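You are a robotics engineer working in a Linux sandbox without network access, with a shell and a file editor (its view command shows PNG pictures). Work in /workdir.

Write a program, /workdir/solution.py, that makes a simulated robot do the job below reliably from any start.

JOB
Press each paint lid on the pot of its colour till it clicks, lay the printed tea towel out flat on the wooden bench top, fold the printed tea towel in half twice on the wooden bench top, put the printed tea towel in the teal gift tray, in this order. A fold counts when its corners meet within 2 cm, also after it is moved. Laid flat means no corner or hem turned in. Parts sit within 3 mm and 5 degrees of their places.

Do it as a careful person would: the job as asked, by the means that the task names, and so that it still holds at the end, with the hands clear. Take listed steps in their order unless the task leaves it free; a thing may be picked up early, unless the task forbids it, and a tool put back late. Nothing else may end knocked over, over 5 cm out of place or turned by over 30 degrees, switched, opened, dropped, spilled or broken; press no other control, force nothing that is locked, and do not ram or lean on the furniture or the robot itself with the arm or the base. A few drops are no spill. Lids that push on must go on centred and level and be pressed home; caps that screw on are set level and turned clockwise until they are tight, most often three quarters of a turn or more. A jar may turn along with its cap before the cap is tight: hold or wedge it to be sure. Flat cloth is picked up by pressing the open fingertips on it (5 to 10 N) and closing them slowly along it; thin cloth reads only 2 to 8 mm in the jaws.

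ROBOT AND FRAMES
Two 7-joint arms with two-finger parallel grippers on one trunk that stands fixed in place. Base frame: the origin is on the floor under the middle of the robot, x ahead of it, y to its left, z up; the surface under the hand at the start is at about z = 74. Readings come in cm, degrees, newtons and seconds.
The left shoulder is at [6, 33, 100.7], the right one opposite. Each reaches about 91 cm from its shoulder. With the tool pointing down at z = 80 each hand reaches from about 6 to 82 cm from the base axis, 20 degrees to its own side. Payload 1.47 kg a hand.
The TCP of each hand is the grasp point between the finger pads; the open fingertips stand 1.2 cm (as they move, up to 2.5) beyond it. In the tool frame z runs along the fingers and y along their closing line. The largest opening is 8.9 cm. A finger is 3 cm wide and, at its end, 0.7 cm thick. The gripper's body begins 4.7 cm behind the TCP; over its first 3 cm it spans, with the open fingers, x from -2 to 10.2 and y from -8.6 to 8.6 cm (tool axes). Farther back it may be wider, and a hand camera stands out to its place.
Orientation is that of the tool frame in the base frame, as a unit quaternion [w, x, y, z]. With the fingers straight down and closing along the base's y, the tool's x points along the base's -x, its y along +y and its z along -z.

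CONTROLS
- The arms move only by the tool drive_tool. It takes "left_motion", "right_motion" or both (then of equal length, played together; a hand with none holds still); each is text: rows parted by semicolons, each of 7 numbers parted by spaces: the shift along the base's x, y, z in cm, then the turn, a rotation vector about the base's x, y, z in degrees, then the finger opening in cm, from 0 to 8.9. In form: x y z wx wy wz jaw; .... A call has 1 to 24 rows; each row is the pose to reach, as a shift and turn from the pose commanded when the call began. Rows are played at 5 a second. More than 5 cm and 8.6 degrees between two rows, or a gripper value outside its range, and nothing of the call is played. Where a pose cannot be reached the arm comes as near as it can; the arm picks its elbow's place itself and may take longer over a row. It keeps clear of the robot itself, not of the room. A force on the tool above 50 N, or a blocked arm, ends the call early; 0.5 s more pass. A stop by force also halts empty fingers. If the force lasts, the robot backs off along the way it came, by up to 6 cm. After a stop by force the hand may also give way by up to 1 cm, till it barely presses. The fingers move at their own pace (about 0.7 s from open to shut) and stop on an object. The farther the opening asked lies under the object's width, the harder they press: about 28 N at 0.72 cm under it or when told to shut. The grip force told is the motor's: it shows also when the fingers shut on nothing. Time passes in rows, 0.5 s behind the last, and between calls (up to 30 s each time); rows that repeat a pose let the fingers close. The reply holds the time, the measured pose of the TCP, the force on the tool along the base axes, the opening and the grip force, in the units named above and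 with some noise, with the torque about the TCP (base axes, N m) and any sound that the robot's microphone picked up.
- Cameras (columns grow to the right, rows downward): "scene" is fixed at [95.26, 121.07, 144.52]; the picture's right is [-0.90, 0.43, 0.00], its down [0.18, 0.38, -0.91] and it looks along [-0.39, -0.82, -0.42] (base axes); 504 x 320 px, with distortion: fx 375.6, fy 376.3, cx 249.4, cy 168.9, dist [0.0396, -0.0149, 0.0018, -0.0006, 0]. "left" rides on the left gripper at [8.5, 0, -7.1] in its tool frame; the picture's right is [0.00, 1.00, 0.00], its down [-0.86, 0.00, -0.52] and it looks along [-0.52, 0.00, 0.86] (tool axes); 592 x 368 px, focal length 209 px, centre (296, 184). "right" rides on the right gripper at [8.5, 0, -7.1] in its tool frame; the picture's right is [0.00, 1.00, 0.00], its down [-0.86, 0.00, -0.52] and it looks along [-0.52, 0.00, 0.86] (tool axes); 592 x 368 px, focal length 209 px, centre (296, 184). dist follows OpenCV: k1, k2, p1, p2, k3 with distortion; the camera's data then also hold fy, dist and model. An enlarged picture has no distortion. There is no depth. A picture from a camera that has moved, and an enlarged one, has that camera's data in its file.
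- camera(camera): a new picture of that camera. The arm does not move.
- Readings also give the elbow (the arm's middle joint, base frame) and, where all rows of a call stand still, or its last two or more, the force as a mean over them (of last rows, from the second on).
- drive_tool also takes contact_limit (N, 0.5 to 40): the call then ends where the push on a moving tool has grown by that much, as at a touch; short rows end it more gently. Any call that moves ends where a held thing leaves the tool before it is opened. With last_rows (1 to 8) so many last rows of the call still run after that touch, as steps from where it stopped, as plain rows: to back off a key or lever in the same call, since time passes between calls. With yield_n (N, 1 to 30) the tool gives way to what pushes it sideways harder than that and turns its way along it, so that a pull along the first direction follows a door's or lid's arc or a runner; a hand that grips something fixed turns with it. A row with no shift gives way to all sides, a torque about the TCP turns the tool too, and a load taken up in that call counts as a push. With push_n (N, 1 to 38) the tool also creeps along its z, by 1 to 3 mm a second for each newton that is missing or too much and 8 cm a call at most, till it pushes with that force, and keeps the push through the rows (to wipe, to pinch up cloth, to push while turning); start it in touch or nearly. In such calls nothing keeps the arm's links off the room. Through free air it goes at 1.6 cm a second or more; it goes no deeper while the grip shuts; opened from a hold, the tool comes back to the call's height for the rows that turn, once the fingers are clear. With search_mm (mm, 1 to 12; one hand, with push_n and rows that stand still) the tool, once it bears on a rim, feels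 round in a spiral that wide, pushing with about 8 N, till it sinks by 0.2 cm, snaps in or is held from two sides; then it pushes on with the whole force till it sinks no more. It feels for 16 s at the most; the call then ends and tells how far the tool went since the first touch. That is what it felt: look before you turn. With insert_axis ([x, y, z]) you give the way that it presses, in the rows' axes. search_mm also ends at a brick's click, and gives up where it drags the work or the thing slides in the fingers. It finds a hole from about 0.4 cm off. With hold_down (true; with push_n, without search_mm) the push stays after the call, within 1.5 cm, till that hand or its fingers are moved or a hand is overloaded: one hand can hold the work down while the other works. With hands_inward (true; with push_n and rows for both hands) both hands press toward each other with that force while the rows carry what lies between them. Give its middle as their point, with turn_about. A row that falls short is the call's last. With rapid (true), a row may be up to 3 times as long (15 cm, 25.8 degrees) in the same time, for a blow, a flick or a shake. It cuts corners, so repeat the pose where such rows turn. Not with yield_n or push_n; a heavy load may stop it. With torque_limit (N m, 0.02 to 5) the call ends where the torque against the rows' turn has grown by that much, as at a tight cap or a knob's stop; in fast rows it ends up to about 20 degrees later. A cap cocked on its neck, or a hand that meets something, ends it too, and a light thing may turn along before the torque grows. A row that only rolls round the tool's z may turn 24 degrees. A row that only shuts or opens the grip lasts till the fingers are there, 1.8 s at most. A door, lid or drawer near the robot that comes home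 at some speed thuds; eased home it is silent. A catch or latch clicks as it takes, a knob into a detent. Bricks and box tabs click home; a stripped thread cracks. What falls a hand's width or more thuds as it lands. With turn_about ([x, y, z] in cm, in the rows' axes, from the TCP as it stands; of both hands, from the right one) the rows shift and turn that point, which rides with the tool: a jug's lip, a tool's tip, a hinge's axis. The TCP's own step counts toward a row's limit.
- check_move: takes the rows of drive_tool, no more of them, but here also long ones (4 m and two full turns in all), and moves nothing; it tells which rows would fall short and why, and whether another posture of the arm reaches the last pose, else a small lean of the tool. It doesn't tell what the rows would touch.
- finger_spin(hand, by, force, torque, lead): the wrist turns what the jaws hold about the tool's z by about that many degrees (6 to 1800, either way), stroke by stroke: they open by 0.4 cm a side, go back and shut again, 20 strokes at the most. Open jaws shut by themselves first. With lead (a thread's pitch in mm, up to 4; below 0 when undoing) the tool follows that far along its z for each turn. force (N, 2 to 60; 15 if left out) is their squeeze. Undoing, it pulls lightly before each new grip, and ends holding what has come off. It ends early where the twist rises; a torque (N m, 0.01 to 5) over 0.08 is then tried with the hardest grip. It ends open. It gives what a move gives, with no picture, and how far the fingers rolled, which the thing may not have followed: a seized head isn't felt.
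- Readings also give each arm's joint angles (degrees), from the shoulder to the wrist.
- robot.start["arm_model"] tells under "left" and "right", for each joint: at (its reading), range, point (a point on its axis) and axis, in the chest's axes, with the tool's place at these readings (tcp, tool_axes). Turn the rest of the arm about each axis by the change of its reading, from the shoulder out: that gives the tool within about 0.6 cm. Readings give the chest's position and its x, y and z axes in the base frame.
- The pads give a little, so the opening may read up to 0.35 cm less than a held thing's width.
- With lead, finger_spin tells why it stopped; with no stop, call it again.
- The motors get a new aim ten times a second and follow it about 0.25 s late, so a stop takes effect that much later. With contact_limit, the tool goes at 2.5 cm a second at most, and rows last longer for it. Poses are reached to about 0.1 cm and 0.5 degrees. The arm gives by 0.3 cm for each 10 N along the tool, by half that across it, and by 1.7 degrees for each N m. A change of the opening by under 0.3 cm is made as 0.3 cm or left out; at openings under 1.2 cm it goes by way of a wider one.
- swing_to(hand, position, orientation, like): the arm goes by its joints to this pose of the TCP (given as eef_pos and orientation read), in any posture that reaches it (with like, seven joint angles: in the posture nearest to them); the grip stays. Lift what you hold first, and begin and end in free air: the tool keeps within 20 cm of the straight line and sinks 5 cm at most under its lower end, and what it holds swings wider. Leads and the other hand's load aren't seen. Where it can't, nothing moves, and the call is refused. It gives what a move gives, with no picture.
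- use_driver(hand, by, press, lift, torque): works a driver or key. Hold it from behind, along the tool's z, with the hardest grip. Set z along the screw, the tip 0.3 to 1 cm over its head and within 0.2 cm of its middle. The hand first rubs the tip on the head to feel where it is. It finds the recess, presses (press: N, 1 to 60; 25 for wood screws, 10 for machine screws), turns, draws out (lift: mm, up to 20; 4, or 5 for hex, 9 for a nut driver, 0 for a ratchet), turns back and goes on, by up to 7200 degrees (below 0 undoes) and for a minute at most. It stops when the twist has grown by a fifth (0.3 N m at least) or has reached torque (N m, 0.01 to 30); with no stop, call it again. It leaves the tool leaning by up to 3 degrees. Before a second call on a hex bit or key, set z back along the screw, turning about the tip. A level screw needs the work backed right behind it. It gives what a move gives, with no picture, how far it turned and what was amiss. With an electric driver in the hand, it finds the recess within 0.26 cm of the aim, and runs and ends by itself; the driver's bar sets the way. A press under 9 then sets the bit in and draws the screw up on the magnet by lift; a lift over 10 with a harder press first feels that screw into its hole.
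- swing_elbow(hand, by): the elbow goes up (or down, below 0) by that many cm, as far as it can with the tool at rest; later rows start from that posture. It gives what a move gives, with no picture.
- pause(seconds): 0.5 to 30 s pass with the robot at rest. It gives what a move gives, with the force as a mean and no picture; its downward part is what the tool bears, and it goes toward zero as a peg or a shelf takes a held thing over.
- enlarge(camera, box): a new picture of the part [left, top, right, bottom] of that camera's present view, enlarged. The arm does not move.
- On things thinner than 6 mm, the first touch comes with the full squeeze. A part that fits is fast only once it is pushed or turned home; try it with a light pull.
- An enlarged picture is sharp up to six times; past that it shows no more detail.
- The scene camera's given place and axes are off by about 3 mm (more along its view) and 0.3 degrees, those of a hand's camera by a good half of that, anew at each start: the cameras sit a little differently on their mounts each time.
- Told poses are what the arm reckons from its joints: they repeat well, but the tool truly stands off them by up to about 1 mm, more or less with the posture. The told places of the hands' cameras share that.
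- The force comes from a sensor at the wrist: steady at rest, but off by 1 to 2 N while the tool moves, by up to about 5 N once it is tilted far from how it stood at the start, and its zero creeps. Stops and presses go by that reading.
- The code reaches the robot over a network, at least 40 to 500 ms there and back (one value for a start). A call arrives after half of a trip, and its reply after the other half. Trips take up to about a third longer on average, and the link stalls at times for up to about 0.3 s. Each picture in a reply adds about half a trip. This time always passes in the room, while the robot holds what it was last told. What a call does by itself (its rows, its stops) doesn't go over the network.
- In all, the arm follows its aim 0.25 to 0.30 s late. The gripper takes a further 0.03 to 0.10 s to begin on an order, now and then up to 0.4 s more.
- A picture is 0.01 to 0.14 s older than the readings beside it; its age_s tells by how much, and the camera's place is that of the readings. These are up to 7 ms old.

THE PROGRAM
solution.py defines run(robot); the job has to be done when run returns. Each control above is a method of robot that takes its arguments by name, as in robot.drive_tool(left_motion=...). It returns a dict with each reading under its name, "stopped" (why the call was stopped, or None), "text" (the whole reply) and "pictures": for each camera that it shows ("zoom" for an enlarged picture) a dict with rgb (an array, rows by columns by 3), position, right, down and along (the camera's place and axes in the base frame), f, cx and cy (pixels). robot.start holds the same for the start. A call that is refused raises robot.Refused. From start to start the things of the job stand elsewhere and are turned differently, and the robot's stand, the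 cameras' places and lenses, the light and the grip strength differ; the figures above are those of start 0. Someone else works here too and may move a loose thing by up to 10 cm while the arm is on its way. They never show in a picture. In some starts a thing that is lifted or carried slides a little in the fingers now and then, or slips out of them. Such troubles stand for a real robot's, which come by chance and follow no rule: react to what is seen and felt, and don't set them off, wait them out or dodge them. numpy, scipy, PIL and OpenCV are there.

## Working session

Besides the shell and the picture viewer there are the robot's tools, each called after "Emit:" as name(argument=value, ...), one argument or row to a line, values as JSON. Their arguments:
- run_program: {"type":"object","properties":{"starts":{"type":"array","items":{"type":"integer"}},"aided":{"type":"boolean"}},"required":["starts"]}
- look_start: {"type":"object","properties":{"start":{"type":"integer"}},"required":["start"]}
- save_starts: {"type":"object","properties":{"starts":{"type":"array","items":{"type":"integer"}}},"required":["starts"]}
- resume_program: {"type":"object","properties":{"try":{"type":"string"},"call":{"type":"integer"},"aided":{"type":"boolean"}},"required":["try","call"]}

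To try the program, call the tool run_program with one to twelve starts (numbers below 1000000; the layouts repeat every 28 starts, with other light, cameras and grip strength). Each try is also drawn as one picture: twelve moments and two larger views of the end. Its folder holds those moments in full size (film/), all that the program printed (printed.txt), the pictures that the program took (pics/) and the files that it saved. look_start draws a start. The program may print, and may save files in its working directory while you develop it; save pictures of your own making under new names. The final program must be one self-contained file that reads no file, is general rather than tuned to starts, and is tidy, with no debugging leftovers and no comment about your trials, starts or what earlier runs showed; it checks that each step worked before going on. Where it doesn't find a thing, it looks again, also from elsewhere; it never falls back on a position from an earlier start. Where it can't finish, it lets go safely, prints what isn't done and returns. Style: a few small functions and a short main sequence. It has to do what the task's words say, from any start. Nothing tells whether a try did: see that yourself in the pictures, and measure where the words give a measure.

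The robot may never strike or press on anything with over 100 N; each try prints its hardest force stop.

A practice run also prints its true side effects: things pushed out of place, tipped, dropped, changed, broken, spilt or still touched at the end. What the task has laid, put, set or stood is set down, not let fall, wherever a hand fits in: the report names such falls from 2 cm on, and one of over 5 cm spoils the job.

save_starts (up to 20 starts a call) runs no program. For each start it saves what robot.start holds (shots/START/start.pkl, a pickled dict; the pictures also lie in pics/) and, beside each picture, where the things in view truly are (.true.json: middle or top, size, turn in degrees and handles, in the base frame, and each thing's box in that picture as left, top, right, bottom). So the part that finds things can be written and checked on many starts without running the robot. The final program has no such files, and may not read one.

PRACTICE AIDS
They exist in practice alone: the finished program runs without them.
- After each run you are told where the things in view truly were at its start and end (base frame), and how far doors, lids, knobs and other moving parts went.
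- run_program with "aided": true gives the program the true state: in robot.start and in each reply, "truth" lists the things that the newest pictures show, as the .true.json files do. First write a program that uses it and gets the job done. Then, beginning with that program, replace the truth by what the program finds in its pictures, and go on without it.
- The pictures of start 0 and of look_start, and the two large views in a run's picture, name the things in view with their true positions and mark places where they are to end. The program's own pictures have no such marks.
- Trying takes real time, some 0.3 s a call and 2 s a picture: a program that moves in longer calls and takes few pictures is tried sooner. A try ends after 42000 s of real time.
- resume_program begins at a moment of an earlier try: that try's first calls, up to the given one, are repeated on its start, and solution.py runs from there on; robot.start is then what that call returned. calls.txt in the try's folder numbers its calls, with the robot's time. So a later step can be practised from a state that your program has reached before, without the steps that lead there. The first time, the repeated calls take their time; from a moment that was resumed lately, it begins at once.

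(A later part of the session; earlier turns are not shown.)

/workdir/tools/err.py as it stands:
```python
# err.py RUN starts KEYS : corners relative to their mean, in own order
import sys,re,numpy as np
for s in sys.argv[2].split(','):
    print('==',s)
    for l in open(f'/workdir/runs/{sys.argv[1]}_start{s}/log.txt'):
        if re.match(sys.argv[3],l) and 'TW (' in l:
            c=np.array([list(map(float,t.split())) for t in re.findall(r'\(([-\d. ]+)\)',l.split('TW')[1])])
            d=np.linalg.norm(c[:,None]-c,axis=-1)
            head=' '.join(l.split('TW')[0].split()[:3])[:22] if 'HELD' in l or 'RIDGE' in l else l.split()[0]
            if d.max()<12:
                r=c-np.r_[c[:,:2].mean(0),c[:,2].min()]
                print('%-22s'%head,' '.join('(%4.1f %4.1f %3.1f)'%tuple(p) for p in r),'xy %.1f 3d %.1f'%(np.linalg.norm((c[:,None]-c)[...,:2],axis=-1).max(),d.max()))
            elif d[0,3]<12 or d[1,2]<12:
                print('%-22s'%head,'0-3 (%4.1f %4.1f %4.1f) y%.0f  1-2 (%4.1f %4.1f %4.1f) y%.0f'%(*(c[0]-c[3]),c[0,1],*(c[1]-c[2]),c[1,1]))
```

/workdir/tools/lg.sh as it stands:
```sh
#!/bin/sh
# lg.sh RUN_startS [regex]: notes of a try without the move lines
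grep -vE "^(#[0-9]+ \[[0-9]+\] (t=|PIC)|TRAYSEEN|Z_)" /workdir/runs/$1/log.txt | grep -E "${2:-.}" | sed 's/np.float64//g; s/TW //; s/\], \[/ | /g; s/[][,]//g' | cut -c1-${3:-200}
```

```bash
cd /workdir && for s in 181 200 195 175; do echo "=== $s"; tools/lg.sh 029_start$s "VARIANT|VIEW_flat|SETBACK|ENDS|BEHIND|HELD|TAILS|DOWN|LOOSE|LAID|FOLDED|HUNG|END|RELAX|Error" 170; done
```

```text
=== 181
VARIANT {'thick4': 0.47 'short1': 0.6 'short2': 0.1 'aside': -0.3}
RELAX right 159.3 -13.4 -117.3 78.8 -12.1 94.8 130.4
VIEW_flat 0 False None 0.21 (66.8 48.2 0.1) (59.8 46.1 0.1) (64.6 43.0 0.8) (65.5 47.3 1.3) xy 7.3 xyz 7.3 open 0.21 top 6.3 
VIEW_flat 1 False 90.0 0.82 (30.8 -8.7 0.4) (41.3 24.0 0.1) (77.6 15.9 1.4) (75.2 -15.5 0.1) xy 52.9 xyz 52.9 open 0.78 top 2.9 (30.1 -8.5 (0.0)) (41.2 24.0 (0.0))
ENDS 1 3.0 40.93 23.22 30.64 -9.36 (30.8 -8.7 0.4) (41.3 24.0 0.1) (77.6 15.9 1.4) (75.2 -15.5 0.1) xy 52.9 xyz 52.9 open 0.78 top 2.9
HELD True 0.23 0.29 34.2 -7.9 (34.0 -9.0 4.0) (43.4 22.8 3.9) (77.4 15.9 1.4) (75.1 -15.5 0.1) xy 50.0 xyz 50.1 open 0.75 top 4.4
VIEW_flat 2 True 90.0 1.04 (75.8 -16.6 0.1) (74.9 17.9 1.5) (26.4 18.3 0.4) (27.0 -16.5 0.1) xy 60.5 xyz 60.5 open 1.0 top 1.5 (26.2 18.4 (0.0)) (26.7 -17.1 (0.0)) (75.4 
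ENDS 1 3.0 26.22 18.03 26.69 -16.96 (75.8 -16.6 0.1) (74.9 17.9 1.5) (26.4 18.3 0.4) (27.0 -16.5 0.1) xy 60.5 xyz 60.5 open 1.0 top 1.5
HELD True 0.29 0.29 29.64 -15.44 (75.6 -16.7 0.1) (74.5 18.0 1.5) (29.1 18.3 3.3) (29.7 -16.4 2.7) xy 58.2 xyz 58.3 open 0.96 top 3.9
TAILS 31.7 16.6 31.8 -18.0 -0.56 (32.0 -17.7 1.2) (31.8 17.0 0.1) (45.0 17.8 13.7) (45.1 -17.0 13.1) xy 37.8 xyz 39.8 open 0.51 top 14.4
DOWN 34.12 14.98 34.18 -16.99 (32.0 -17.7 1.2) (32.4 17.2 0.1) (34.1 16.7 1.8) (34.2 -17.9 1.2) xy 35.1 xyz 35.2 open 0.49 top 2.5
LOOSE (31.8 -17.8 1.0) (32.0 17.1 0.1) (31.6 16.5 0.4) (33.2 -17.7 0.3) xy 34.9 xyz 34.9 open 0.5 top 1.8
LAID (31.7 -17.8 0.9) (31.9 17.1 0.1) (30.7 16.6 0.4) (34.0 -17.5 0.3) xy 34.9 xyz 34.9 open 0.51 top 1.8
FOLDED 36.8 25.0 859.08 (31.7 -17.8 0.9) (31.9 17.1 0.1) (30.7 16.6 0.4) (34.0 -17.5 0.3) xy 34.9 xyz 34.9 open 0.51 top 1.8
ENDS 2 3.2 54.8 18.3 30.9 16.7 (31.7 -17.8 0.9) (31.9 17.1 0.1) (30.7 16.6 0.4) (34.0 -17.5 0.3) xy 34.9 xyz 34.9 open 0.51 top 1.8
BEHIND (0.0) (0.0)
HELD True 0.23 0.96 33.78 9.61 (31.6 -17.6 0.8) (33.1 9.8 9.1) (31.5 9.7 10.6) (34.0 -17.3 0.3) xy 27.4 xyz 29.0 open 0.44 top 10.6
TAILS 55.3 -18.0 31.7 -17.5 -0.48 (31.6 -17.1 0.9) (33.1 -4.1 9.7) (31.7 -3.7 11.6) (34.0 -16.8 0.3) xy 13.4 xyz 17.5 open 0.32 top 11.6
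DOWN 52.81 -14.84 34.22 -14.51 (31.5 -17.1 0.7) (33.2 -14.6 2.0) (32.0 -14.4 3.6) (34.2 -16.4 0.2) xy 3.0 xyz 4.5 open 0.26 top 3.6
LOOSE (31.6 -17.1 0.9) (33.1 -15.2 1.6) (31.6 -17.3 1.7) (34.1 -16.4 0.2) xy 2.7 xyz 3.1 open 0.27 top 3.4
LAID (31.7 -17.1 0.9) (33.1 -15.3 1.5) (31.7 -17.3 1.3) (34.5 -16.2 0.3) xy 3.0 xyz 3.2 open 0.26 top 2.9
FOLDED 18.6 25.4 449.12 (31.7 -17.1 0.9) (33.1 -15.3 1.5) (31.7 -17.3 1.3) (34.5 -16.2 0.3) xy 3.0 xyz 3.2 open 0.26 top 2.9
ENDS 4 3.4 55.7 -17.6 31.1 -17.5 (31.7 -17.1 0.9) (33.1 -15.3 1.5) (31.7 -17.3 1.3) (34.5 -16.2 0.3) xy 3.0 xyz 3.2 open 0.26 top 2.9
BEHIND (0.9271070615034168) (0.9977220956719818)
HELD False 0.31 0.39 33.75 -10.07 (31.7 -16.7 1.1) (33.2 -10.0 8.7) (31.9 -10.2 10.2) (34.8 -10.9 7.0) xy 6.9 xyz 11.2 open 0.26 top 10.2
ENDS 4 3.8 55.79 -17.81 30.8 -17.29 (31.3 -17.0 0.8) (33.1 -15.4 1.6) (31.9 -16.3 3.1) (33.1 -17.1 0.2) xy 2.4 xyz 3.2 open 0.27 top 3.1
BEHIND (0.0) (0.0)
HELD True 0.36 0.57 33.49 -9.65 (32.3 -9.8 9.2) (33.0 -9.4 9.3) (32.1 -9.8 11.0) (32.8 -9.8 8.9) xy 1.0 xyz 2.2 open 0.16 top 11.0
HUNG (27.1 28.6 23.3) (26.8 29.0 23.4) (27.1 28.2 25.0) (27.2 29.1 23.0) xy 0.9 xyz 2.2 open 0.07 top 25.0
DOWN 41.49 48.88 40.11 29.51 (40.2 28.3 2.9) (39.9 28.7 3.0) (40.2 27.7 4.6) (40.3 28.8 2.6) xy 1.1 xyz 2.3 open 0.23 top 4.7
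LOOSE (43.3 27.2 1.3) (41.7 28.6 1.7) (43.4 27.7 2.4) (43.5 27.8 1.0) xy 2.1 xyz 2.2 open 0.26 top 3.2
LAID (43.5 27.0 0.8) (42.0 28.4 1.4) (43.7 27.4 1.6) (43.8 27.5 0.7) xy 2.1 xyz 2.1 open 0.26 top 2.8
END (43.5 27.0 0.8) (42.0 28.4 1.4) (43.7 27.4 1.6) (43.8 27.5 0.7) xy 2.1 xyz 2.1 open 0.26 top 2.8
=== 200
VARIANT {'thick4': 0.4 'short1': 0.6 'short2': 0.1 'aside': -0.3}
VIEW_flat 0 False None 0.23 (72.5 37.9 0.1) (65.1 37.4 0.1) (69.1 33.1 0.7) (71.0 37.3 1.3) xy 7.4 xyz 7.4 open 0.21 top 6.4 (56.5 27.4 (0.48))
VIEW_flat 1 False 90.0 0.93 (30.3 -31.0 0.1) (34.0 3.5 0.1) (79.9 0.8 0.9) (79.7 -29.9 0.2) xy 58.9 xyz 58.9 open 0.9 top 2.7 (29.9 -30.9 (0.0)) (34.1 3.9 (0.0)) (79.7 -3
ENDS 1 3.0 33.56 3.51 30.28 -31.48 (30.3 -31.0 0.1) (34.0 3.5 0.1) (79.9 0.8 0.9) (79.7 -29.9 0.2) xy 58.9 xyz 58.9 open 0.9 top 2.7
HELD True 0.24 0.24 33.47 -29.25 (33.3 -31.1 2.9) (36.4 3.2 2.6) (79.9 0.7 0.5) (79.4 -30.1 0.2) xy 56.4 xyz 56.5 open 0.85 top 4.2
VIEW_flat 2 True 90.0 1.05 (79.3 -31.5 1.2) (78.7 3.1 1.6) (30.9 4.2 0.5) (30.3 -30.6 0.1) xy 60.1 xyz 60.1 open 1.0 top 1.6 (30.6 -30.8 (0.0)) (31.1 4.7 (0.0)) (80.5 -31
ENDS 1 3.0 30.7 4.6 30.51 -30.79 (79.3 -31.5 1.2) (78.7 3.1 1.6) (30.9 4.2 0.5) (30.3 -30.6 0.1) xy 60.1 xyz 60.1 open 1.0 top 1.6
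HELD True 0.29 0.24 33.44 -29.32 (78.9 -31.7 1.2) (78.5 3.1 1.6) (33.5 3.4 3.7) (33.5 -30.0 2.6) xy 57.4 xyz 57.4 open 0.95 top 4.0
TAILS 32.3 3.82 31.5 -31.18 -0.48 (31.1 -31.0 0.2) (32.5 3.9 0.1) (45.5 2.1 14.1) (45.6 -31.3 13.1) xy 37.6 xyz 39.7 open 0.51 top 14.5
DOWN 34.73 2.13 33.96 -30.22 (31.1 -30.9 0.2) (32.8 4.1 0.1) (34.6 2.4 2.2) (33.9 -30.9 1.1) xy 35.0 xyz 35.0 open 0.49 top 2.5
LOOSE (30.9 -30.9 0.1) (32.4 3.9 0.1) (32.8 2.3 2.1) (32.7 -31.0 0.6) xy 34.9 xyz 34.9 open 0.51 top 2.1
LAID (30.5 -30.7 0.2) (32.5 3.9 0.1) (31.7 3.0 1.1) (33.1 -30.8 0.3) xy 34.7 xyz 34.7 open 0.52 top 2.0
FOLDED 37.07 25.04 866.6 (30.5 -30.7 0.2) (32.5 3.9 0.1) (31.7 3.0 1.1) (33.1 -30.8 0.3) xy 34.7 xyz 34.7 open 0.52 top 2.0
ENDS 2 3.2 55.77 4.26 31.57 3.92 (30.5 -30.7 0.2) (32.5 3.9 0.1) (31.7 3.0 1.1) (33.1 -30.8 0.3) xy 34.7 xyz 34.7 open 0.52 top 2.0
BEHIND (0.0) (0.3923766816143498)
HELD False 0.24 0.2 34.07 -3.14 (30.4 -30.5 0.2) (34.8 4.5 0.1) (31.9 -3.1 8.9) (33.1 -30.5 0.3) xy 35.3 xyz 35.3 open 0.47 top 9.6
ENDS 2 3.6 55.95 4.29 31.86 4.27 (30.6 -30.4 0.1) (33.7 4.6 0.1) (32.2 3.8 0.7) (33.1 -30.4 0.3) xy 35.1 xyz 35.1 open 0.51 top 1.8
BEHIND (0.0) (0.0)
HELD True 0.88 0.33 34.16 -3.36 (30.6 -29.8 0.1) (33.7 -3.2 8.0) (32.1 -3.3 10.5) (33.1 -29.8 0.3) xy 26.8 xyz 28.5 open 0.42 top 10.8
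TAILS 53.54 -17.16 29.63 -15.25 -0.22 (29.4 -14.5 0.2) (33.3 -2.8 9.1) (31.8 -2.8 11.6) (31.9 -14.6 0.3) xy 12.3 xyz 16.5 open 0.3 top 11.8
DOWN 50.98 -13.43 32.25 -11.98 (29.8 -14.7 0.1) (31.8 -11.8 1.0) (30.1 -11.8 3.4) (30.7 -14.9 0.3) xy 3.5 xyz 4.4 open 0.26 top 3.8
LOOSE (29.5 -14.8 0.1) (31.6 -12.8 2.3) (30.1 -15.2 0.5) (30.3 -15.0 0.3) xy 2.9 xyz 3.6 open 0.26 top 3.3
LAID (29.5 -14.8 0.1) (31.3 -14.2 1.8) (30.1 -15.3 0.3) (30.2 -15.1 0.2) xy 1.9 xyz 2.5 open 0.26 top 2.9
FOLDED 18.14 25.5 437.32 (29.5 -14.8 0.1) (31.3 -14.2 1.8) (30.1 -15.3 0.3) (30.2 -15.1 0.2) xy 1.9 xyz 2.5 open 0.26 top 2.9
ENDS 4 3.4 53.98 -16.67 29.74 -15.47 (29.5 -14.8 0.1) (31.3 -14.2 1.8) (30.1 -15.3 0.3) (30.2 -15.1 0.2) xy 1.9 xyz 2.5 open 0.26 top 2.9
BEHIND (0.0) (0.5)
HELD False 0.4 0.48 32.69 -8.32 (33.3 -16.0 0.2) (30.7 -8.0 9.8) (31.1 -8.3 9.3) (30.9 -8.4 7.8) xy 8.4 xyz 12.8 open 0.21 top 10.1
ENDS 4 3.8 53.52 -16.45 29.5 -15.69 (31.0 -16.2 0.3) (30.5 -14.0 2.7) (30.2 -15.4 1.0) (31.1 -14.3 0.3) xy 2.3 xyz 3.3 open 0.26 top 3.0
BEHIND (0.0) (1.0)
HELD False 0.33 1.03 32.35 -7.96 (30.7 -15.8 0.9) (31.3 -7.4 10.5) (30.5 -8.2 10.0) (31.6 -8.2 8.0) xy 8.4 xyz 12.8 open 0.21 top 10.5
ENDS 4 4.2 53.89 -16.23 29.26 -15.84 (30.5 -16.2 0.4) (30.9 -14.1 3.0) (30.1 -15.5 2.0) (31.3 -14.9 0.5) xy 2.1 xyz 3.4 open 0.26 top 3.0
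BEHIND (0.0) (0.0)
HELD True 0.35 0.48 31.98 -7.7 (31.5 -7.8 9.2) (31.2 -7.5 10.9) (30.6 -7.8 10.8) (31.7 -7.7 8.8) xy 1.1 xyz 2.3 open 0.16 top 10.9
HUNG (31.8 14.8 23.1) (31.5 14.3 24.8) (31.7 13.9 24.9) (31.7 15.1 22.7) xy 1.2 xyz 2.5 open 0.07 top 24.9
DOWN 45.84 33.9 44.77 14.92 (44.8 14.7 2.9) (44.5 14.1 4.7) (44.6 13.8 4.7) (44.7 14.9 2.5) xy 1.1 xyz 2.5 open 0.23 top 4.7
LOOSE (48.0 14.1 1.6) (46.5 13.4 3.1) (48.0 13.2 2.5) (47.1 14.4 1.3) xy 1.7 xyz 2.2 open 0.26 top 3.6
    raise TimeoutError("cap")
TimeoutError: cap
=== 195
VARIANT {'thick4': 0.47 'short1': 0.6 'short2': 0.1 'aside': -0.3}
VIEW_flat 0 False None 0.32 (80.6 41.1 0.1) (73.2 41.6 0.1) (76.7 36.9 0.8) (79.0 40.8 1.2) xy 7.4 xyz 7.4 open 0.21 top 6.3 (62.3 33.2 (0.19))
VIEW_flat 1 True 90.0 1.05 (34.9 -29.0 0.5) (35.6 6.2 0.1) (84.7 5.8 0.1) (84.2 -28.3 0.5) xy 60.8 xyz 60.8 open 0.99 top 0.8 (34.2 -29.1 (0.0)) (34.9 6.5 (0.0)) (83.9 -2
ENDS 1 3.0 35.6 6.17 34.8 -29.46 (34.9 -29.0 0.5) (35.6 6.2 0.1) (84.7 5.8 0.1) (84.2 -28.3 0.5) xy 60.8 xyz 60.8 open 0.99 top 0.8
HELD True 0.29 0.24 37.77 -28.13 (37.7 -28.4 3.9) (38.6 6.1 2.6) (84.7 5.9 0.1) (84.2 -28.3 0.5) xy 58.2 xyz 58.3 open 0.96 top 4.1
TAILS 37.3 6.43 37.2 -28.67 -0.51 (50.6 -29.0 14.2) (50.7 5.3 13.1) (37.4 6.0 0.9) (37.2 -28.2 0.1) xy 37.4 xyz 39.7 open 0.53 top 14.6
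DOWN 39.64 4.91 39.58 -27.86 (39.6 -28.1 2.3) (39.6 6.4 1.1) (37.2 6.1 0.9) (37.4 -28.2 0.1) xy 34.7 xyz 34.7 open 0.51 top 2.6
LOOSE (37.7 -27.9 1.4) (38.3 6.2 0.3) (37.2 6.1 0.9) (37.3 -28.2 0.1) xy 34.4 xyz 34.4 open 0.51 top 1.8
LAID (37.2 -28.1 0.6) (36.9 6.3 0.5) (37.1 6.4 0.4) (37.3 -28.4 0.1) xy 34.8 xyz 34.8 open 0.51 top 1.7
FOLDED 24.84 37.21 869.6 (37.2 -28.1 0.6) (36.9 6.3 0.5) (37.1 6.4 0.4) (37.3 -28.4 0.1) xy 34.8 xyz 34.8 open 0.51 top 1.7
ENDS 2 3.2 60.94 7.49 36.97 6.33 (37.2 -28.1 0.6) (36.9 6.3 0.5) (37.1 6.4 0.4) (37.3 -28.4 0.1) xy 34.8 xyz 34.8 open 0.51 top 1.7
BEHIND (0.0) (0.0)
HELD True 0.84 0.92 39.72 -0.85 (37.3 -28.0 0.6) (37.8 -0.5 8.3) (37.5 -0.5 7.8) (37.4 -28.1 0.1) xy 27.6 xyz 28.8 open 0.42 top 10.3
TAILS 59.79 -17.23 35.97 -15.81 -0.02 (36.0 -15.4 0.6) (38.0 -3.0 9.3) (37.6 -2.9 8.8) (36.0 -15.6 0.1) xy 12.8 xyz 15.7 open 0.3 top 11.4
DOWN 57.04 -14.01 38.53 -12.82 (36.0 -15.4 0.9) (36.7 -12.3 1.2) (36.4 -12.2 0.8) (36.0 -15.6 0.1) xy 3.4 xyz 3.5 open 0.25 top 3.7
LOOSE (35.9 -15.5 0.5) (36.5 -15.7 2.1) (36.5 -14.5 2.4) (36.0 -15.6 0.1) xy 1.2 xyz 2.6 open 0.26 top 3.7
LAID (35.9 -15.5 0.4) (36.2 -16.2 1.6) (36.2 -15.4 1.3) (36.0 -15.7 0.1) xy 0.8 xyz 1.6 open 0.26 top 3.6
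FOLDED 18.43 25.45 444.92 (35.9 -15.5 0.4) (36.2 -16.2 1.6) (36.2 -15.4 1.3) (36.0 -15.7 0.1) xy 0.8 xyz 1.6 open 0.26 top 3.6
ENDS 4 3.4 60.1 -17.52 35.69 -16.38 (35.9 -15.5 0.4) (36.2 -16.2 1.6) (36.2 -15.4 1.3) (36.0 -15.7 0.1) xy 0.8 xyz 1.6 open 0.26 top 3.6
BEHIND (0.0) (1.0)
HELD False 0.35 0.33 38.57 -9.08 (36.2 -9.0 8.0) (36.5 -9.0 9.8) (36.7 -8.9 9.7) (36.7 -16.4 0.1) xy 7.5 xyz 12.2 open 0.22 top 10.7
ENDS 4 3.8 59.91 -17.87 35.33 -17.18 (36.4 -15.0 1.5) (36.6 -15.9 2.8) (36.4 -15.7 2.7) (36.6 -17.4 0.1) xy 2.4 xyz 3.1 open 0.26 top 3.6
BEHIND (0.41002277904328016) (0.0)
HELD False 1.08 0.53 38.11 -9.5 (36.7 -9.4 8.5) (36.8 -9.3 10.8) (36.6 -9.2 10.6) (36.9 -9.6 7.7) xy 0.5 xyz 3.1 open 0.19 top 10.8
ENDS 4 4.2 59.12 -19.09 35.27 -16.86 (36.3 -14.8 1.2) (36.4 -16.2 2.7) (36.2 -16.1 2.8) (36.4 -16.0 0.1) xy 1.4 xyz 2.7 open 0.25 top 3.8
BEHIND (0.0) (0.0)
HELD True 0.4 0.53 38.66 -8.9 (37.0 -8.7 8.2) (37.1 -8.8 10.8) (37.1 -8.7 10.9) (36.7 -8.9 7.8) xy 0.4 xyz 3.1 open 0.16 top 11.1
HUNG (35.9 15.9 22.1) (35.9 15.8 24.8) (35.7 15.7 24.9) (36.0 15.7 21.7) xy 0.3 xyz 3.2 open 0.07 top 25.0
DOWN 50.02 35.35 48.94 17.15 (48.8 15.8 2.0) (48.8 15.7 4.7) (48.6 15.6 4.7) (48.9 15.6 1.7) xy 0.3 xyz 3.0 open 0.23 top 4.7
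LOOSE (49.7 15.4 1.4) (51.4 15.3 2.8) (51.2 14.9 2.7) (51.5 15.2 0.6) xy 1.8 xyz 2.2 open 0.25 top 4.6
LAID (49.8 15.2 0.9) (51.9 14.7 1.5) (51.6 14.4 1.5) (52.8 15.0 0.5) xy 3.0 xyz 3.0 open 0.25 top 4.7
END (49.8 15.2 0.9) (51.9 14.7 1.5) (51.6 14.4 1.5) (52.8 15.0 0.5) xy 3.0 xyz 3.0 open 0.25 top 4.7
=== 175
VARIANT {'thick4': 0.4 'short1': 0.6 'short2': 0.1 'aside': -0.3}
VIEW_flat 0 False None 0.23 (73.3 24.9 0.1) (66.0 23.2 0.1) (70.7 19.8 0.8) (71.8 24.1 1.3) xy 7.5 xyz 7.5 open 0.21 top 6.3 
SETBACK the fingers did not get the towel 'flatten' 'take_diagonal' 'trail' 'take_anywhere'
VIEW_flat 0 False None 0.3 (46.2 -20.9 0.6) (62.3 -10.5 0.1) (64.4 -6.0 0.8) (55.0 -4.5 0.1) xy 23.5 xyz 23.5 open 0.27 top 4.9 (46.0 -20.7 (0.0))
SETBACK the fingers did not get the towel 'flatten' 'take_diagonal' 'trail' 'take_anywhere'
VIEW_flat 0 False None 0.3 (45.7 -21.0 0.6) (62.0 -10.7 0.1) (64.0 -6.1 0.8) (54.6 -4.7 0.1) xy 23.6 xyz 23.6 open 0.27 top 4.9 (45.5 -20.8 (0.0))
VIEW_flat 1 False 90.0 1.03 (31.2 -42.7 0.5) (31.3 -7.8 0.1) (78.4 -7.2 0.2) (80.7 -41.1 0.2) xy 59.6 xyz 59.6 open 0.97 top 2.0 (30.7 -42.6 (0.0)) (31.1 -7.5 (0.0)) (80.
ENDS 1 3.0 30.94 -7.68 31.38 -43.14 (31.2 -42.7 0.5) (31.3 -7.8 0.1) (78.4 -7.2 0.2) (80.7 -41.1 0.2) xy 59.6 xyz 59.6 open 0.97 top 2.0
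HELD True 0.2 0.2 34.31 -40.58 (34.3 -42.6 3.8) (33.8 -8.2 1.4) (78.1 -6.9 0.2) (80.4 -41.2 0.2) xy 57.1 xyz 57.1 open 0.95 top 3.9
VIEW_flat 2 True 90.0 1.07 (79.4 -40.0 0.2) (77.9 -5.3 1.6) (29.8 -5.1 0.3) (29.9 -40.2 0.1) xy 60.6 xyz 60.6 open 1.0 top 1.6 (30.0 -40.5 (0.0)) (29.4 -4.6 (0.0)) (79.2 
ENDS 1 3.0 29.41 -4.86 29.98 -40.25 (79.4 -40.0 0.2) (77.9 -5.3 1.6) (29.8 -5.1 0.3) (29.9 -40.2 0.1) xy 60.6 xyz 60.6 open 1.0 top 1.6
HELD True 0.2 0.24 32.91 -38.73 (79.3 -40.2 0.2) (77.8 -5.3 1.6) (32.5 -6.0 3.9) (32.9 -40.1 2.5) xy 58.0 xyz 58.1 open 0.96 top 4.0
TAILS 30.8 -11.5 31.7 -46.6 -0.49 (31.8 -46.7 0.1) (30.8 -11.7 0.1) (46.2 -10.7 14.3) (46.1 -44.8 13.0) xy 38.8 xyz 41.3 open 0.53 top 14.5
DOWN 33.29 -12.98 34.26 -45.63 (31.0 -46.8 0.1) (30.8 -11.7 0.1) (33.3 -12.8 2.4) (34.2 -47.0 1.3) xy 35.5 xyz 35.5 open 0.49 top 2.8
LOOSE (31.0 -46.8 0.1) (30.9 -11.7 0.1) (32.2 -12.9 1.9) (32.5 -47.0 0.4) xy 35.3 xyz 35.3 open 0.51 top 2.0
LAID (30.6 -46.7 0.1) (31.0 -11.5 0.1) (31.5 -12.5 1.1) (31.6 -47.0 0.2) xy 35.5 xyz 35.5 open 0.51 top 1.7
FOLDED 37.2 24.8 878.44 (30.6 -46.7 0.1) (31.0 -11.5 0.1) (31.5 -12.5 1.1) (31.6 -47.0 0.2) xy 35.5 xyz 35.5 open 0.51 top 1.7
ENDS 2 3.2 55.4 -10.48 31.0 -11.68 (30.6 -46.7 0.1) (31.0 -11.5 0.1) (31.5 -12.5 1.1) (31.6 -47.0 0.2) xy 35.5 xyz 35.5 open 0.51 top 1.7
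BEHIND (0.0) (0.0)
HELD True 0.29 0.24 33.71 -18.77 (30.4 -46.2 0.1) (32.2 -18.8 7.7) (32.1 -18.9 9.3) (31.4 -46.5 0.2) xy 27.7 xyz 29.1 open 0.42 top 10.0
TAILS 54.62 -26.24 30.41 -26.68 -0.31 (30.4 -26.3 0.1) (31.8 -12.3 8.9) (31.6 -12.4 10.4) (31.7 -26.1 0.3) xy 14.1 xyz 17.3 open 0.31 top 10.9
DOWN 51.82 -23.32 32.76 -23.45 (30.2 -27.3 0.1) (31.3 -23.4 0.6) (30.9 -23.6 2.1) (31.3 -27.2 0.3) xy 4.1 xyz 4.3 open 0.25 top 3.2
LOOSE (30.2 -27.3 0.1) (32.0 -24.1 1.4) (31.5 -27.2 0.5) (31.3 -27.1 0.3) xy 3.7 xyz 3.9 open 0.25 top 4.0
LAID (30.0 -27.3 0.1) (31.3 -25.3 1.9) (31.2 -27.3 0.4) (31.1 -27.2 0.3) xy 2.4 xyz 3.0 open 0.26 top 2.2
FOLDED 18.83 25.88 456.32 (30.0 -27.3 0.1) (31.3 -25.3 1.9) (31.2 -27.3 0.4) (31.1 -27.2 0.3) xy 2.4 xyz 3.0 open 0.26 top 2.2
ENDS 4 3.4 54.2 -28.23 29.91 -27.33 (30.0 -27.3 0.1) (31.3 -25.3 1.9) (31.2 -27.3 0.4) (31.1 -27.2 0.3) xy 2.4 xyz 3.0 open 0.26 top 2.2
SETBACK a hand fell short 'finish' 'put_in_tray' 'take_edge' 'pinch' 'stroke' 'carry'
VIEW_flat 0 False None 0.28 (30.0 -27.3 0.1) (31.3 -25.3 1.9) (31.2 -27.3 0.4) (31.1 -27.2 0.3) xy 2.4 xyz 3.0 open 0.26 top 2.2 
    raise TimeoutError("late")
TimeoutError: late
```

```bash
cd /workdir && python tools/err.py 029 188,192,216,193 "HELD|DOWN|LOOSE|LAID|HUNG|END " ; for s in 188 192 216 193; do tools/lg.sh 029_start$s "SETBACK|BEHIND|Error" 120 | tr '\n' ';'; echo; done; grep -hE "force|blocked" runs/029_start*/log.txt | grep -v PRESS | cut -c1-330 | head -20
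```

```text
== 188
DOWN                   0-3 (-3.0  0.3 -1.0) y-27  1-2 (-2.6  0.9 -1.0) y8
LOOSE                  0-3 (-2.1  0.3 -0.2) y-27  1-2 (-1.5  0.9 -0.3) y8
LAID                   0-3 (-3.0 -0.1 -0.2) y-27  1-2 (-1.9  1.1 -0.3) y8
HELD False 0.33        0-3 (-2.9 -0.3 -0.2) y-26  1-2 ( 1.3  7.1 -7.8) y9
HELD True 0.4          0-3 (-2.9 -0.3 -0.2) y-26  1-2 ( 3.2  6.9 -8.9) y8
DOWN                   0-3 (-3.4 -1.1 -0.2) y-16  1-2 (10.9 15.8  0.4) y3
LOOSE                  0-3 (-3.3 -1.2 -0.2) y-16  1-2 (11.9 18.4 -0.2) y4
LAID                   0-3 (-3.3 -1.1 -0.2) y-16  1-2 (13.9 17.9  0.4) y3
HELD False 0.28        0-3 (-3.8 -7.1 -6.6) y-17  1-2 (12.4 10.9 -7.6) y2
HELD True 0.35         0-3 (-3.1  0.1 -1.9) y-9  1-2 (14.5 10.3 -9.0) y2
HUNG                   0-3 ( 0.1 -3.0 -2.0) y19  1-2 (-1.2 17.1 -21.0) y35
DOWN                   0-3 ( 0.0 -3.0 -1.9) y19  1-2 (-16.1 16.4 -3.4) y34
LOOSE                  0-3 ( 0.9 -2.5 -1.6) y19  1-2 (-19.0 15.9 -1.7) y35
LAID                   0-3 ( 1.1 -2.8 -0.2) y19  1-2 (-20.5 16.6  1.3) y35
END                    0-3 ( 1.1 -2.8 -0.2) y19  1-2 (-20.5 16.6  1.3) y35
== 192
DOWN                   0-3 (-2.7  0.6 -1.0) y-28  1-2 (-2.6  0.3 -1.0) y6
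LOOSE                  0-3 (-1.4  0.4 -0.2) y-29  1-2 (-0.7  0.5 -0.3) y6
LAID                   0-3 (-0.1 -0.4 -0.2) y-29  1-2 (-1.7  0.5 -0.2) y6
HELD True 0.32         0-3 (-0.1 -0.6 -0.3) y-28  1-2 ( 2.9  7.0 -8.1) y6
DOWN                   0-3 (-0.1 -0.7 -0.2) y-18  1-2 (16.1 18.3 -1.0) y4
LOOSE                  0-3 (-0.1 -0.8 -0.2) y-18  1-2 (16.5 17.1 -0.6) y4
LAID                   0-3 (-0.2 -0.8 -0.2) y-19  1-2 (18.1 17.0 -1.3) y2
HELD False 0.32        0-3 (-0.6 -7.6 -8.1) y-19  1-2 (18.6 13.2 -6.8) y2
HELD True 0.37         0-3 (-0.5 -0.2 -1.7) y-12  1-2 (19.2 13.4 -7.4) y2
HUNG                   0-3 ( 0.2 -0.5 -1.7) y17  1-2 ( 0.2 20.0 -19.6) y36
DOWN                   0-3 ( 0.2 -0.5 -1.6) y17  1-2 (-12.8 20.6 -0.4) y36
LOOSE                  0-3 ( 0.0 -0.3 -2.3) y17  1-2 (-11.8 20.5 -0.6) y36
LAID                   0-3 (-1.4  0.2 -0.5) y17  1-2 (-17.5 20.0 -2.8) y36
END                    0-3 (-1.4  0.2 -0.5) y17  1-2 (-17.5 20.0 -2.8) y36
== 216
DOWN                   0-3 (-3.0  0.0 -0.9) y-26  1-2 (-2.4  0.8 -1.5) y9
LOOSE                  0-3 (-1.8 -0.1 -0.3) y-26  1-2 (-0.5  0.6 -0.9) y9
LAID                   0-3 (-2.8 -0.3 -0.1) y-26  1-2 ( 0.4  0.6 -0.4) y9
HELD True 0.36         0-3 (-2.7 -0.2 -0.1) y-26  1-2 ( 5.0  6.1 -10.3) y8
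DOWN                   0-3 (-3.2 -0.6 -0.2) y-16  1-2 (14.7 16.3 -3.2) y3
LOOSE                  0-3 (-3.3 -0.6 -0.2) y-16  1-2 (15.2 18.9 -0.4) y3
LAID                   0-3 (-3.8 -0.6 -0.2) y-16  1-2 (16.2 16.5  0.3) y0
HELD False 0.32        0-3 (-3.9 -5.3 -7.0) y-16  1-2 (15.2 10.2 -10.1) y1
HELD True 0.32         0-3 (-3.2  0.1  2.2) y-9  1-2 (16.1  9.8 -9.7) y1
HUNG                   0-3 ( 1.0 -3.1  2.1) y19  1-2 (-1.9 18.2 -18.9) y37
DOWN                   0-3 ( 2.1 -3.1  0.6) y19  1-2 (-15.9 16.0 -2.9) y34
LOOSE                  0-3 ( 2.6 -2.8 -0.3) y19  1-2 (-18.2 16.1 -1.1) y34
LAID                   0-3 ( 2.5 -3.0 -0.3) y19  1-2 (-16.7 16.7  0.7) y35
END                    0-3 ( 2.5 -3.0 -0.3) y19  1-2 (-16.7 16.7  0.7) y35
== 193
DOWN                   0-3 (-2.1  0.7  0.2) y-18  1-2 (-2.7  0.7 -2.0) y16
LOOSE                  0-3 (-1.2  0.5  0.8) y-18  1-2 (-0.6  0.7 -0.6) y16
LAID                   0-3 (-2.3  0.3  0.7) y-18  1-2 ( 0.4  1.1 -0.2) y16
HELD True 0.26         0-3 (-2.1  0.0  0.7) y-18  1-2 ( 5.5  5.4 -9.1) y16
DOWN                   0-3 (-2.6 -0.1  0.1) y-15  1-2 (14.6 14.1 -1.0) y3
LOOSE                  0-3 (-2.4  0.0  0.4) y-15  1-2 (15.6 17.2 -0.5) y3
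LAID                   0-3 (-2.5 -0.1  0.3) y-15  1-2 (16.2 16.6  0.6) y2
HELD False 0.4         0-3 (-2.8 -6.6 -7.6) y-15  1-2 (15.7 10.5 -8.3) y3
HELD True 0.4          0-3 (-1.2 -4.4 -5.8) y-15  1-2 (15.7  9.0 -7.3) y2
HUNG                   0-3 (-2.0  2.0 -1.3) y48  1-2 (-3.7 19.9 -18.7) y46
DOWN                   0-3 (-1.8  2.8  0.0) y49  1-2 (-18.6 19.2 -0.9) y45
LOOSE                  0-3 (-1.8  2.8  0.0) y49  1-2 (-19.6 18.7 -0.2) y45
LAID                   0-3 (-2.1  2.9  0.0) y49  1-2 (-19.1 20.4  2.6) y46
END                    0-3 (-2.1  2.9  0.0) y49  1-2 (-19.1 20.4  2.6) y46
BEHIND (0.0) (0.3439635535307517);BEHIND (0.0) (0.0);BEHIND (1.0) (1.0);BEHIND (0.0) (0.0);
BEHIND (0.0) (0.04328018223234624);BEHIND (1.0) (1.0);BEHIND (0.0) (0.0);
BEHIND (0.0) (0.0);BEHIND (0.9772209567198178) (1.0);BEHIND (0.0) (0.0);
BEHIND (0.0) (0.0);BEHIND (0.0) (0.9422222222222222);BEHIND (0.0) (0.0);
#151 [3425] t=298.0  l n=8 [52.85, -16.52, 74.33, 180.11, 0.11, 7.11] F[-0.3, 0.7, 1.0] w2.16 j7=63 | r n=8 [34.0, -16.03, 74.36, 179.43, 0.04, 7.8] F[0.5, 0.0, 3.1] w2.08 j7=10 |  stopped in row 6 (right hand): the force on the tool passed its limit at 62 N (the readings are from after the stop); the commanded pose is now the m
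#167 [3759] t=319.5  l n=9 [52.87, -16.78, 74.33, 178.62, 0.3, 5.73] F[0.1, 0.4, 0.6] w2.47 j7=62 | r n=9 [33.81, -15.93, 74.38, 178.05, 0.33, 5.95] F[0.7, 0.0, 1.5] w2.47 j7=17 |  stopped in row 6 (right hand): the force on the tool passed its limit at 61 N (the readings are from after the stop); the commanded pose is now the m
#166 [3358] t=283.9  l n=8 [53.5, -16.07, 74.36, 177.82, 0.57, 5.72] F[0.0, 0.7, 1.2] w2.55 j7=55 | r n=8 [34.39, -15.14, 74.32, 177.24, 0.37, 5.84] F[0.7, -0.6, 2.9] w2.48 j7=20 |  stopped in row 5 (right hand): the force on the tool passed its limit at 66 N (the readings are from after the stop); the commanded pose is now the 
#182 [3683] t=301.9  l n=9 [53.32, -16.43, 74.31, 176.67, 0.85, 5.6] F[0.1, 1.2, 1.3] w2.48 j7=54 | r n=9 [34.04, -15.01, 74.3, 176.33, 0.31, 5.96] F[-0.1, 0.0, 3.0] w2.35 j7=21 |  stopped in row 6 (right hand): the force on the tool passed its limit at 73 N (the readings are from after the stop); the commanded pose is now the m
#156 [3577] t=315.9  l n=8 [54.19, -17.83, 74.55, 180.23, 4.23, 6.2] F[0.4, -0.2, 3.7] w2.60 j7=63 | r n=8 [34.22, -17.93, 74.36, 177.24, 2.56, 6.36] F[0.3, 0.6, 4.8] w2.55 j7=19 |  stopped in row 5 (right hand): the force on the tool passed its limit at 69 N (the readings are from after the stop); the commanded pose is now the 
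#172 [3873] t=336.9  l n=9 [54.15, -19.01, 74.49, 178.62, 6.37, 5.32] F[1.0, 0.8, 3.4] w2.99 j7=63 | r n=9 [34.43, -18.24, 74.36, 177.82, 5.26, 5.52] F[-1.3, -1.9, 12.0] w2.99 j7=24 |  stopped in row 5 (right hand): the force on the tool passed its limit at 70 N (the readings are from after the stop); the commanded pose is now t
#166 [3535] t=279.1  l n=9 [55.97, -16.55, 74.34, 172.43, 2.67, 3.84] F[0.2, 0.5, 1.7] w2.71 j7=53 | r n=9 [36.66, -13.6, 74.3, 172.31, 1.74, 3.67] F[-0.1, 1.8, 3.0] w3.00 j7=31 |  stopped in row 5 (right hand): the force on the tool passed its limit at 51 N (the readings are from after the stop); the commanded pose is now the m
#136 [2487] t=222.4  l n=8 [57.29, -16.61, 74.32, 177.24, 6.56, 5.69] F[0.6, 0.4, 2.5] w2.53 j7=53 | r n=8 [38.81, -15.61, 74.39, 175.86, 4.58, 6.03] F[-0.2, -0.3, 5.2] w2.55 j7=11 |  stopped in row 5 (right hand): the force on the tool passed its limit at 59 N (the readings are from after the stop); the commanded pose is now th
#153 [2727] t=239.4  l n=9 [57.09, -16.83, 74.28, 178.16, 6.28, 5.29] F[0.8, 0.0, 1.9] w2.49 j7=53 | r n=9 [38.49, -15.78, 74.43, 178.28, 5.37, 5.89] F[0.1, 0.4, 7.1] w2.35 j7=7 |  stopped in row 6 (right hand): the force on the tool passed its limit at 59 N (the readings are from after the stop); the commanded pose is now the m
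#170 [3028] t=256.6  l n=10 [56.39, -17.86, 74.31, 174.49, 6.72, 3.69] F[0.9, 0.0, 1.7] w2.84 j7=50 | r n=10 [38.4, -15.38, 74.32, 174.37, 5.27, 4.45] F[0.7, -0.4, 1.9] w4.16 j7=12 |  stopped in row 6 (right hand): the force on the tool passed its limit at 60 N (the readings are from after the stop); the commanded pose is now th
#189 [4031] t=323.3  l n=9 [50.86, -15.37, 74.1, 178.05, 0.3, 4.24] F[-0.3, 1.1, 2.2] w4.00 j7=62 | r n=9 [32.59, -14.33, 74.23, 177.36, 0.09, 4.01] F[-0.2, -0.8, 3.9] w3.96 j7=31 |  stopped in row 3 (right hand): the force on the tool passed its limit at 53 N (the readings are from after the stop); the commanded pose is now the
#205 [4224] t=342.4  l n=10 [51.02, -15.01, 74.27, 178.97, -0.08, 4.13] F[0.4, 1.5, 1.3] w2.55 j7=63 | r n=10 [32.46, -13.72, 74.32, 178.39, 0.18, 4.7] F[0.8, -0.2, 4.0] w2.93 j7=29 |  stopped in row 6 (right hand): the force on the tool passed its limit at 61 N (the readings are from after the stop); the commanded pose is now t
#150 [3488] t=300.0  l n=8 [52.07, -19.26, 74.37, 170.7, 2.91, 4.71] F[-0.3, 0.8, 3.1] w2.32 j7=60 | r n=8 [33.0, -16.25, 74.22, 168.74, 1.42, 5.04] F[0.6, -0.1, 1.8] w3.92 j7=33 |  stopped in row 5 (right hand): the force on the tool passed its limit at 62 N (the readings are from after the stop); the commanded pose is now the 
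#166 [3789] t=320.9  l n=9 [51.44, -19.49, 74.28, 169.89, 1.0, 4.75] F[0.5, 0.6, 2.0] w3.04 j7=58 | r n=9 [33.05, -15.8, 74.26, 168.97, 0.93, 4.86] F[-0.2, -0.6, 1.6] w3.72 j7=33 |  stopped in row 5 (right hand): the force on the tool passed its limit at 59 N (the readings are from after the stop); the commanded pose is now the 
```

```bash
cd /workdir && for s in 169 172 197 221; do echo "=== $s"; tools/lg.sh 029_start$s "VIEW_flat|SETBACK|NOTE|Error" 150; done; for s in 188 192 216 193; do echo "=== $s"; tools/lg.sh 029_start$s "VIEW_flat|NOTE" 150; done
```

```text
=== 169
VIEW_flat 0 False None 0.23 (81.7 43.6 0.1) (74.3 42.7 0.1) (78.6 38.8 0.8) (80.2 42.9 1.3) xy 7.5 xyz 7.5 open 0.21 top 6.3 
SETBACK the fingers did not get the corner 'flatten' 'take_ear'
VIEW_flat 0 False None 0.42 (36.7 -30.4 0.1) (61.7 -25.7 2.0) (34.4 7.9 0.1) (49.7 3.8 0.2) xy 43.3 xyz 43.3 open 0.42 top 3.9 (62.8 -28.6 (0.89))
SETBACK stopped in row 1 (left hand): the held thing left the tool; the commanded pose is now the measured one 'flatten' 'pull_taut' 'carry'
VIEW_flat 0 False None 0.44 (70.1 -24.5 2.5) (58.4 -19.1 1.0) (31.8 -25.2 0.2) (61.0 -29.0 0.1) xy 38.3 xyz 38.4 open 0.43 top 4.9 (31.8 -25.2 (0.0))
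NOTE U25.5/6.8/-0.14
VIEW_flat 1 False 90.0 0.92 (84.8 3.7 0.7) (80.6 -26.5 0.1) (35.4 -26.0 0.1) (35.2 3.3 0.1) xy 57.6 xyz 57.6 open 0.88 top 1.5 (35.1 3.6 (0.0)) (85.5 
    raise TimeoutError("late")
TimeoutError: late
=== 172
VIEW_flat 0 False None 0.35 (72.5 37.9 0.1) (65.1 37.4 0.1) (69.1 33.1 0.7) (71.0 37.3 1.3) xy 7.4 xyz 7.4 open 0.21 top 6.4 (55.7 27.7 (0.48))
NOTE U25.5/7.5/-0.09
VIEW_flat 1 False None 0.68 (39.3 -26.0 0.5) (64.8 -33.5 0.1) (78.6 -1.5 0.4) (43.7 -5.2 0.1) xy 46.3 xyz 46.3 open 0.65 top 2.6 (43.0 -4.8 (0.0)) (78
SETBACK the fingers did not get the corner 'flatten' 'take_ear'
VIEW_flat 0 False None 0.25 (31.1 5.7 0.1) (38.6 -3.7 0.2) (31.8 -42.3 0.1) (48.4 -16.8 0.1) xy 48.0 xyz 48.0 open 0.27 top 3.9 (30.2 6.5 (0.06))
NOTE U29.2/5.6/0.12
VIEW_flat 1 False 90.0 0.91 (81.0 -0.7 0.1) (79.3 -30.7 0.1) (30.1 -29.1 0.1) (36.0 5.2 0.5) xy 58.3 xyz 58.3 open 0.87 top 2.5 (29.5 -29.1 (0.0)) (79
    raise TimeoutError("late")
TimeoutError: late
=== 197
VIEW_flat 0 False None 0.3 (81.7 43.6 0.1) (74.3 42.7 0.1) (78.6 38.8 0.8) (80.2 42.9 1.3) xy 7.5 xyz 7.5 open 0.21 top 6.3 (66.0 33.2 (0.97))
NOTE U33.3/8.7/0.06
VIEW_flat 1 False None 0.94 (35.9 -21.2 1.9) (41.7 12.4 0.1) (82.0 8.4 0.3) (83.5 -25.3 0.6) xy 56.3 xyz 56.3 open 0.89 top 2.6 (34.2 -21.0 (0.0)) (41
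NOTE U32.4/6.5/-0.09
VIEW_flat 2 False None 0.91 (33.9 -21.0 0.4) (42.2 12.3 0.1) (83.9 5.8 2.1) (82.9 -26.4 0.6) xy 56.7 xyz 56.8 open 0.87 top 2.3 (41.5 13.3 (0.0)) (83.
NOTE U28.8/5.9/0.10
VIEW_flat 3 False None 0.91 (82.8 -25.6 0.4) (83.7 2.4 0.1) (42.7 12.4 1.9) (33.6 -19.9 0.4) xy 55.2 xyz 55.3 open 0.87 top 3.5 (33.6 -19.8 (0.0)) (42
    raise TimeoutError("late")
TimeoutError: late
=== 221
VIEW_flat 0 False None 0.3 (81.1 53.1 0.1) (73.6 52.7 0.1) (77.7 48.5 0.8) (79.5 52.5 1.3) xy 7.5 xyz 7.5 open 0.21 top 6.3 (64.7 43.5 (0.51))
NOTE U33.3/0.1/-0.01
VIEW_flat 1 False None 0.88 (50.2 -28.1 0.2) (84.3 -25.3 1.5) (84.6 14.1 0.5) (51.0 20.6 0.1) xy 56.7 xyz 56.7 open 0.89 top 2.7 (50.9 21.0 (0.0))
NOTE U32.1/7.9/-0.22
VIEW_flat 2 False None 0.97 (42.4 22.3 2.1) (36.2 -10.2 1.3) (84.0 -18.3 0.1) (79.1 14.3 0.3) xy 58.1 xyz 58.2 open 0.91 top 2.2 (35.4 -9.7 (0.0)) (41
NOTE U31.4/5.3/-0.04
VIEW_flat 3 False 90.0 0.89 (83.1 15.0 2.8) (84.4 -17.8 0.1) (36.3 -15.4 0.1) (43.5 19.0 0.1) xy 55.8 xyz 55.9 open 0.84 top 3.0 (35.9 -15.5 (0.0)) (4
    raise TimeoutError("late")
TimeoutError: late
=== 188
VIEW_flat 0 False None 0.25 (67.8 36.0 0.1) (60.4 36.1 0.1) (64.1 31.7 0.8) (66.2 35.6 1.3) xy 7.4 xyz 7.4 open 0.21 top 6.3 (50.8 26.9 (0.59))
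NOTE U33.3/5.9/0.01
VIEW_flat 1 False 90.0 0.96 (26.1 -23.3 0.1) (31.1 11.8 0.1) (74.4 9.1 0.1) (75.8 -24.6 0.8) xy 58.2 xyz 58.2 open 0.91 top 2.4 (26.1 -23.1 (0.0)) (31
NOTE U30.9/1.9/0.00
VIEW_flat 2 True 90.0 1.06 (74.8 -25.9 1.6) (74.6 9.1 1.6) (26.5 9.8 0.1) (26.2 -25.2 0.1) xy 60.1 xyz 60.1 open 1.0 top 1.6 (26.6 -25.4 (0.0)) (26.6 
=== 192
VIEW_flat 0 False None 0.36 (67.9 40.7 0.1) (60.5 40.2 0.1) (64.6 36.1 0.8) (66.4 40.2 1.3) xy 7.4 xyz 7.4 open 0.21 top 6.3 (51.4 30.3 (0.57))
NOTE U32.1/7.9/-0.16
VIEW_flat 1 True 90.0 1.04 (26.3 -29.9 0.1) (26.3 5.1 0.1) (75.8 5.1 0.2) (75.6 -28.6 0.4) xy 60.6 xyz 60.6 open 0.99 top 1.0 (25.6 -29.7 (0.0)) (26.0
NOTE U30.9/2.7/0.00
VIEW_flat 2 True 90.0 1.05 (73.5 -27.4 1.4) (75.3 6.1 1.6) (27.5 10.8 0.3) (24.8 -23.7 0.1) xy 59.8 xyz 59.8 open 1.0 top 1.6 (24.5 -24.1 (0.0)) (27.3
=== 216
VIEW_flat 0 False None 0.23 (67.8 36.0 0.1) (60.4 36.1 0.1) (64.1 31.7 0.8) (66.2 35.6 1.3) xy 7.4 xyz 7.4 open 0.21 top 6.3 (50.1 26.8 (0.71))
NOTE U30.8/6.0/0.12
VIEW_flat 1 False 90.0 0.94 (25.5 -22.4 0.4) (32.0 12.1 0.1) (74.6 8.3 0.1) (74.9 -24.5 0.3) xy 57.9 xyz 57.9 open 0.89 top 2.4 (24.9 -22.2 (0.0)) (31
NOTE U30.9/2.2/-0.01
VIEW_flat 2 True 90.0 1.07 (74.8 -25.7 1.6) (74.7 9.1 1.6) (26.5 9.8 0.5) (26.5 -25.1 0.2) xy 59.9 xyz 60.0 open 1.0 top 1.6 (26.3 -25.5 (0.0)) (26.0 
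=== 193
VIEW_flat 0 False None 0.31 (81.1 53.1 0.1) (73.6 52.7 0.1) (77.7 48.5 0.8) (79.5 52.5 1.3) xy 7.5 xyz 7.5 open 0.21 top 6.3 (64.5 42.8 (0.81))
NOTE U25.5/5.4/0.07
VIEW_flat 1 False 90.0 0.94 (33.4 -16.3 0.1) (33.3 15.1 0.1) (82.4 15.1 0.1) (82.4 -11.2 0.1) xy 58.2 xyz 58.2 open 0.89 top 1.6 (33.0 15.2 (0.0)) (83
NOTE U29.7/11.7/0.01
VIEW_flat 2 True 90.0 1.06 (85.5 -19.3 0.4) (84.3 15.3 1.6) (36.0 14.5 0.5) (36.9 -20.1 0.4) xy 59.9 xyz 59.9 open 1.0 top 1.6 (35.8 14.6 (0.0)) (85.3
```

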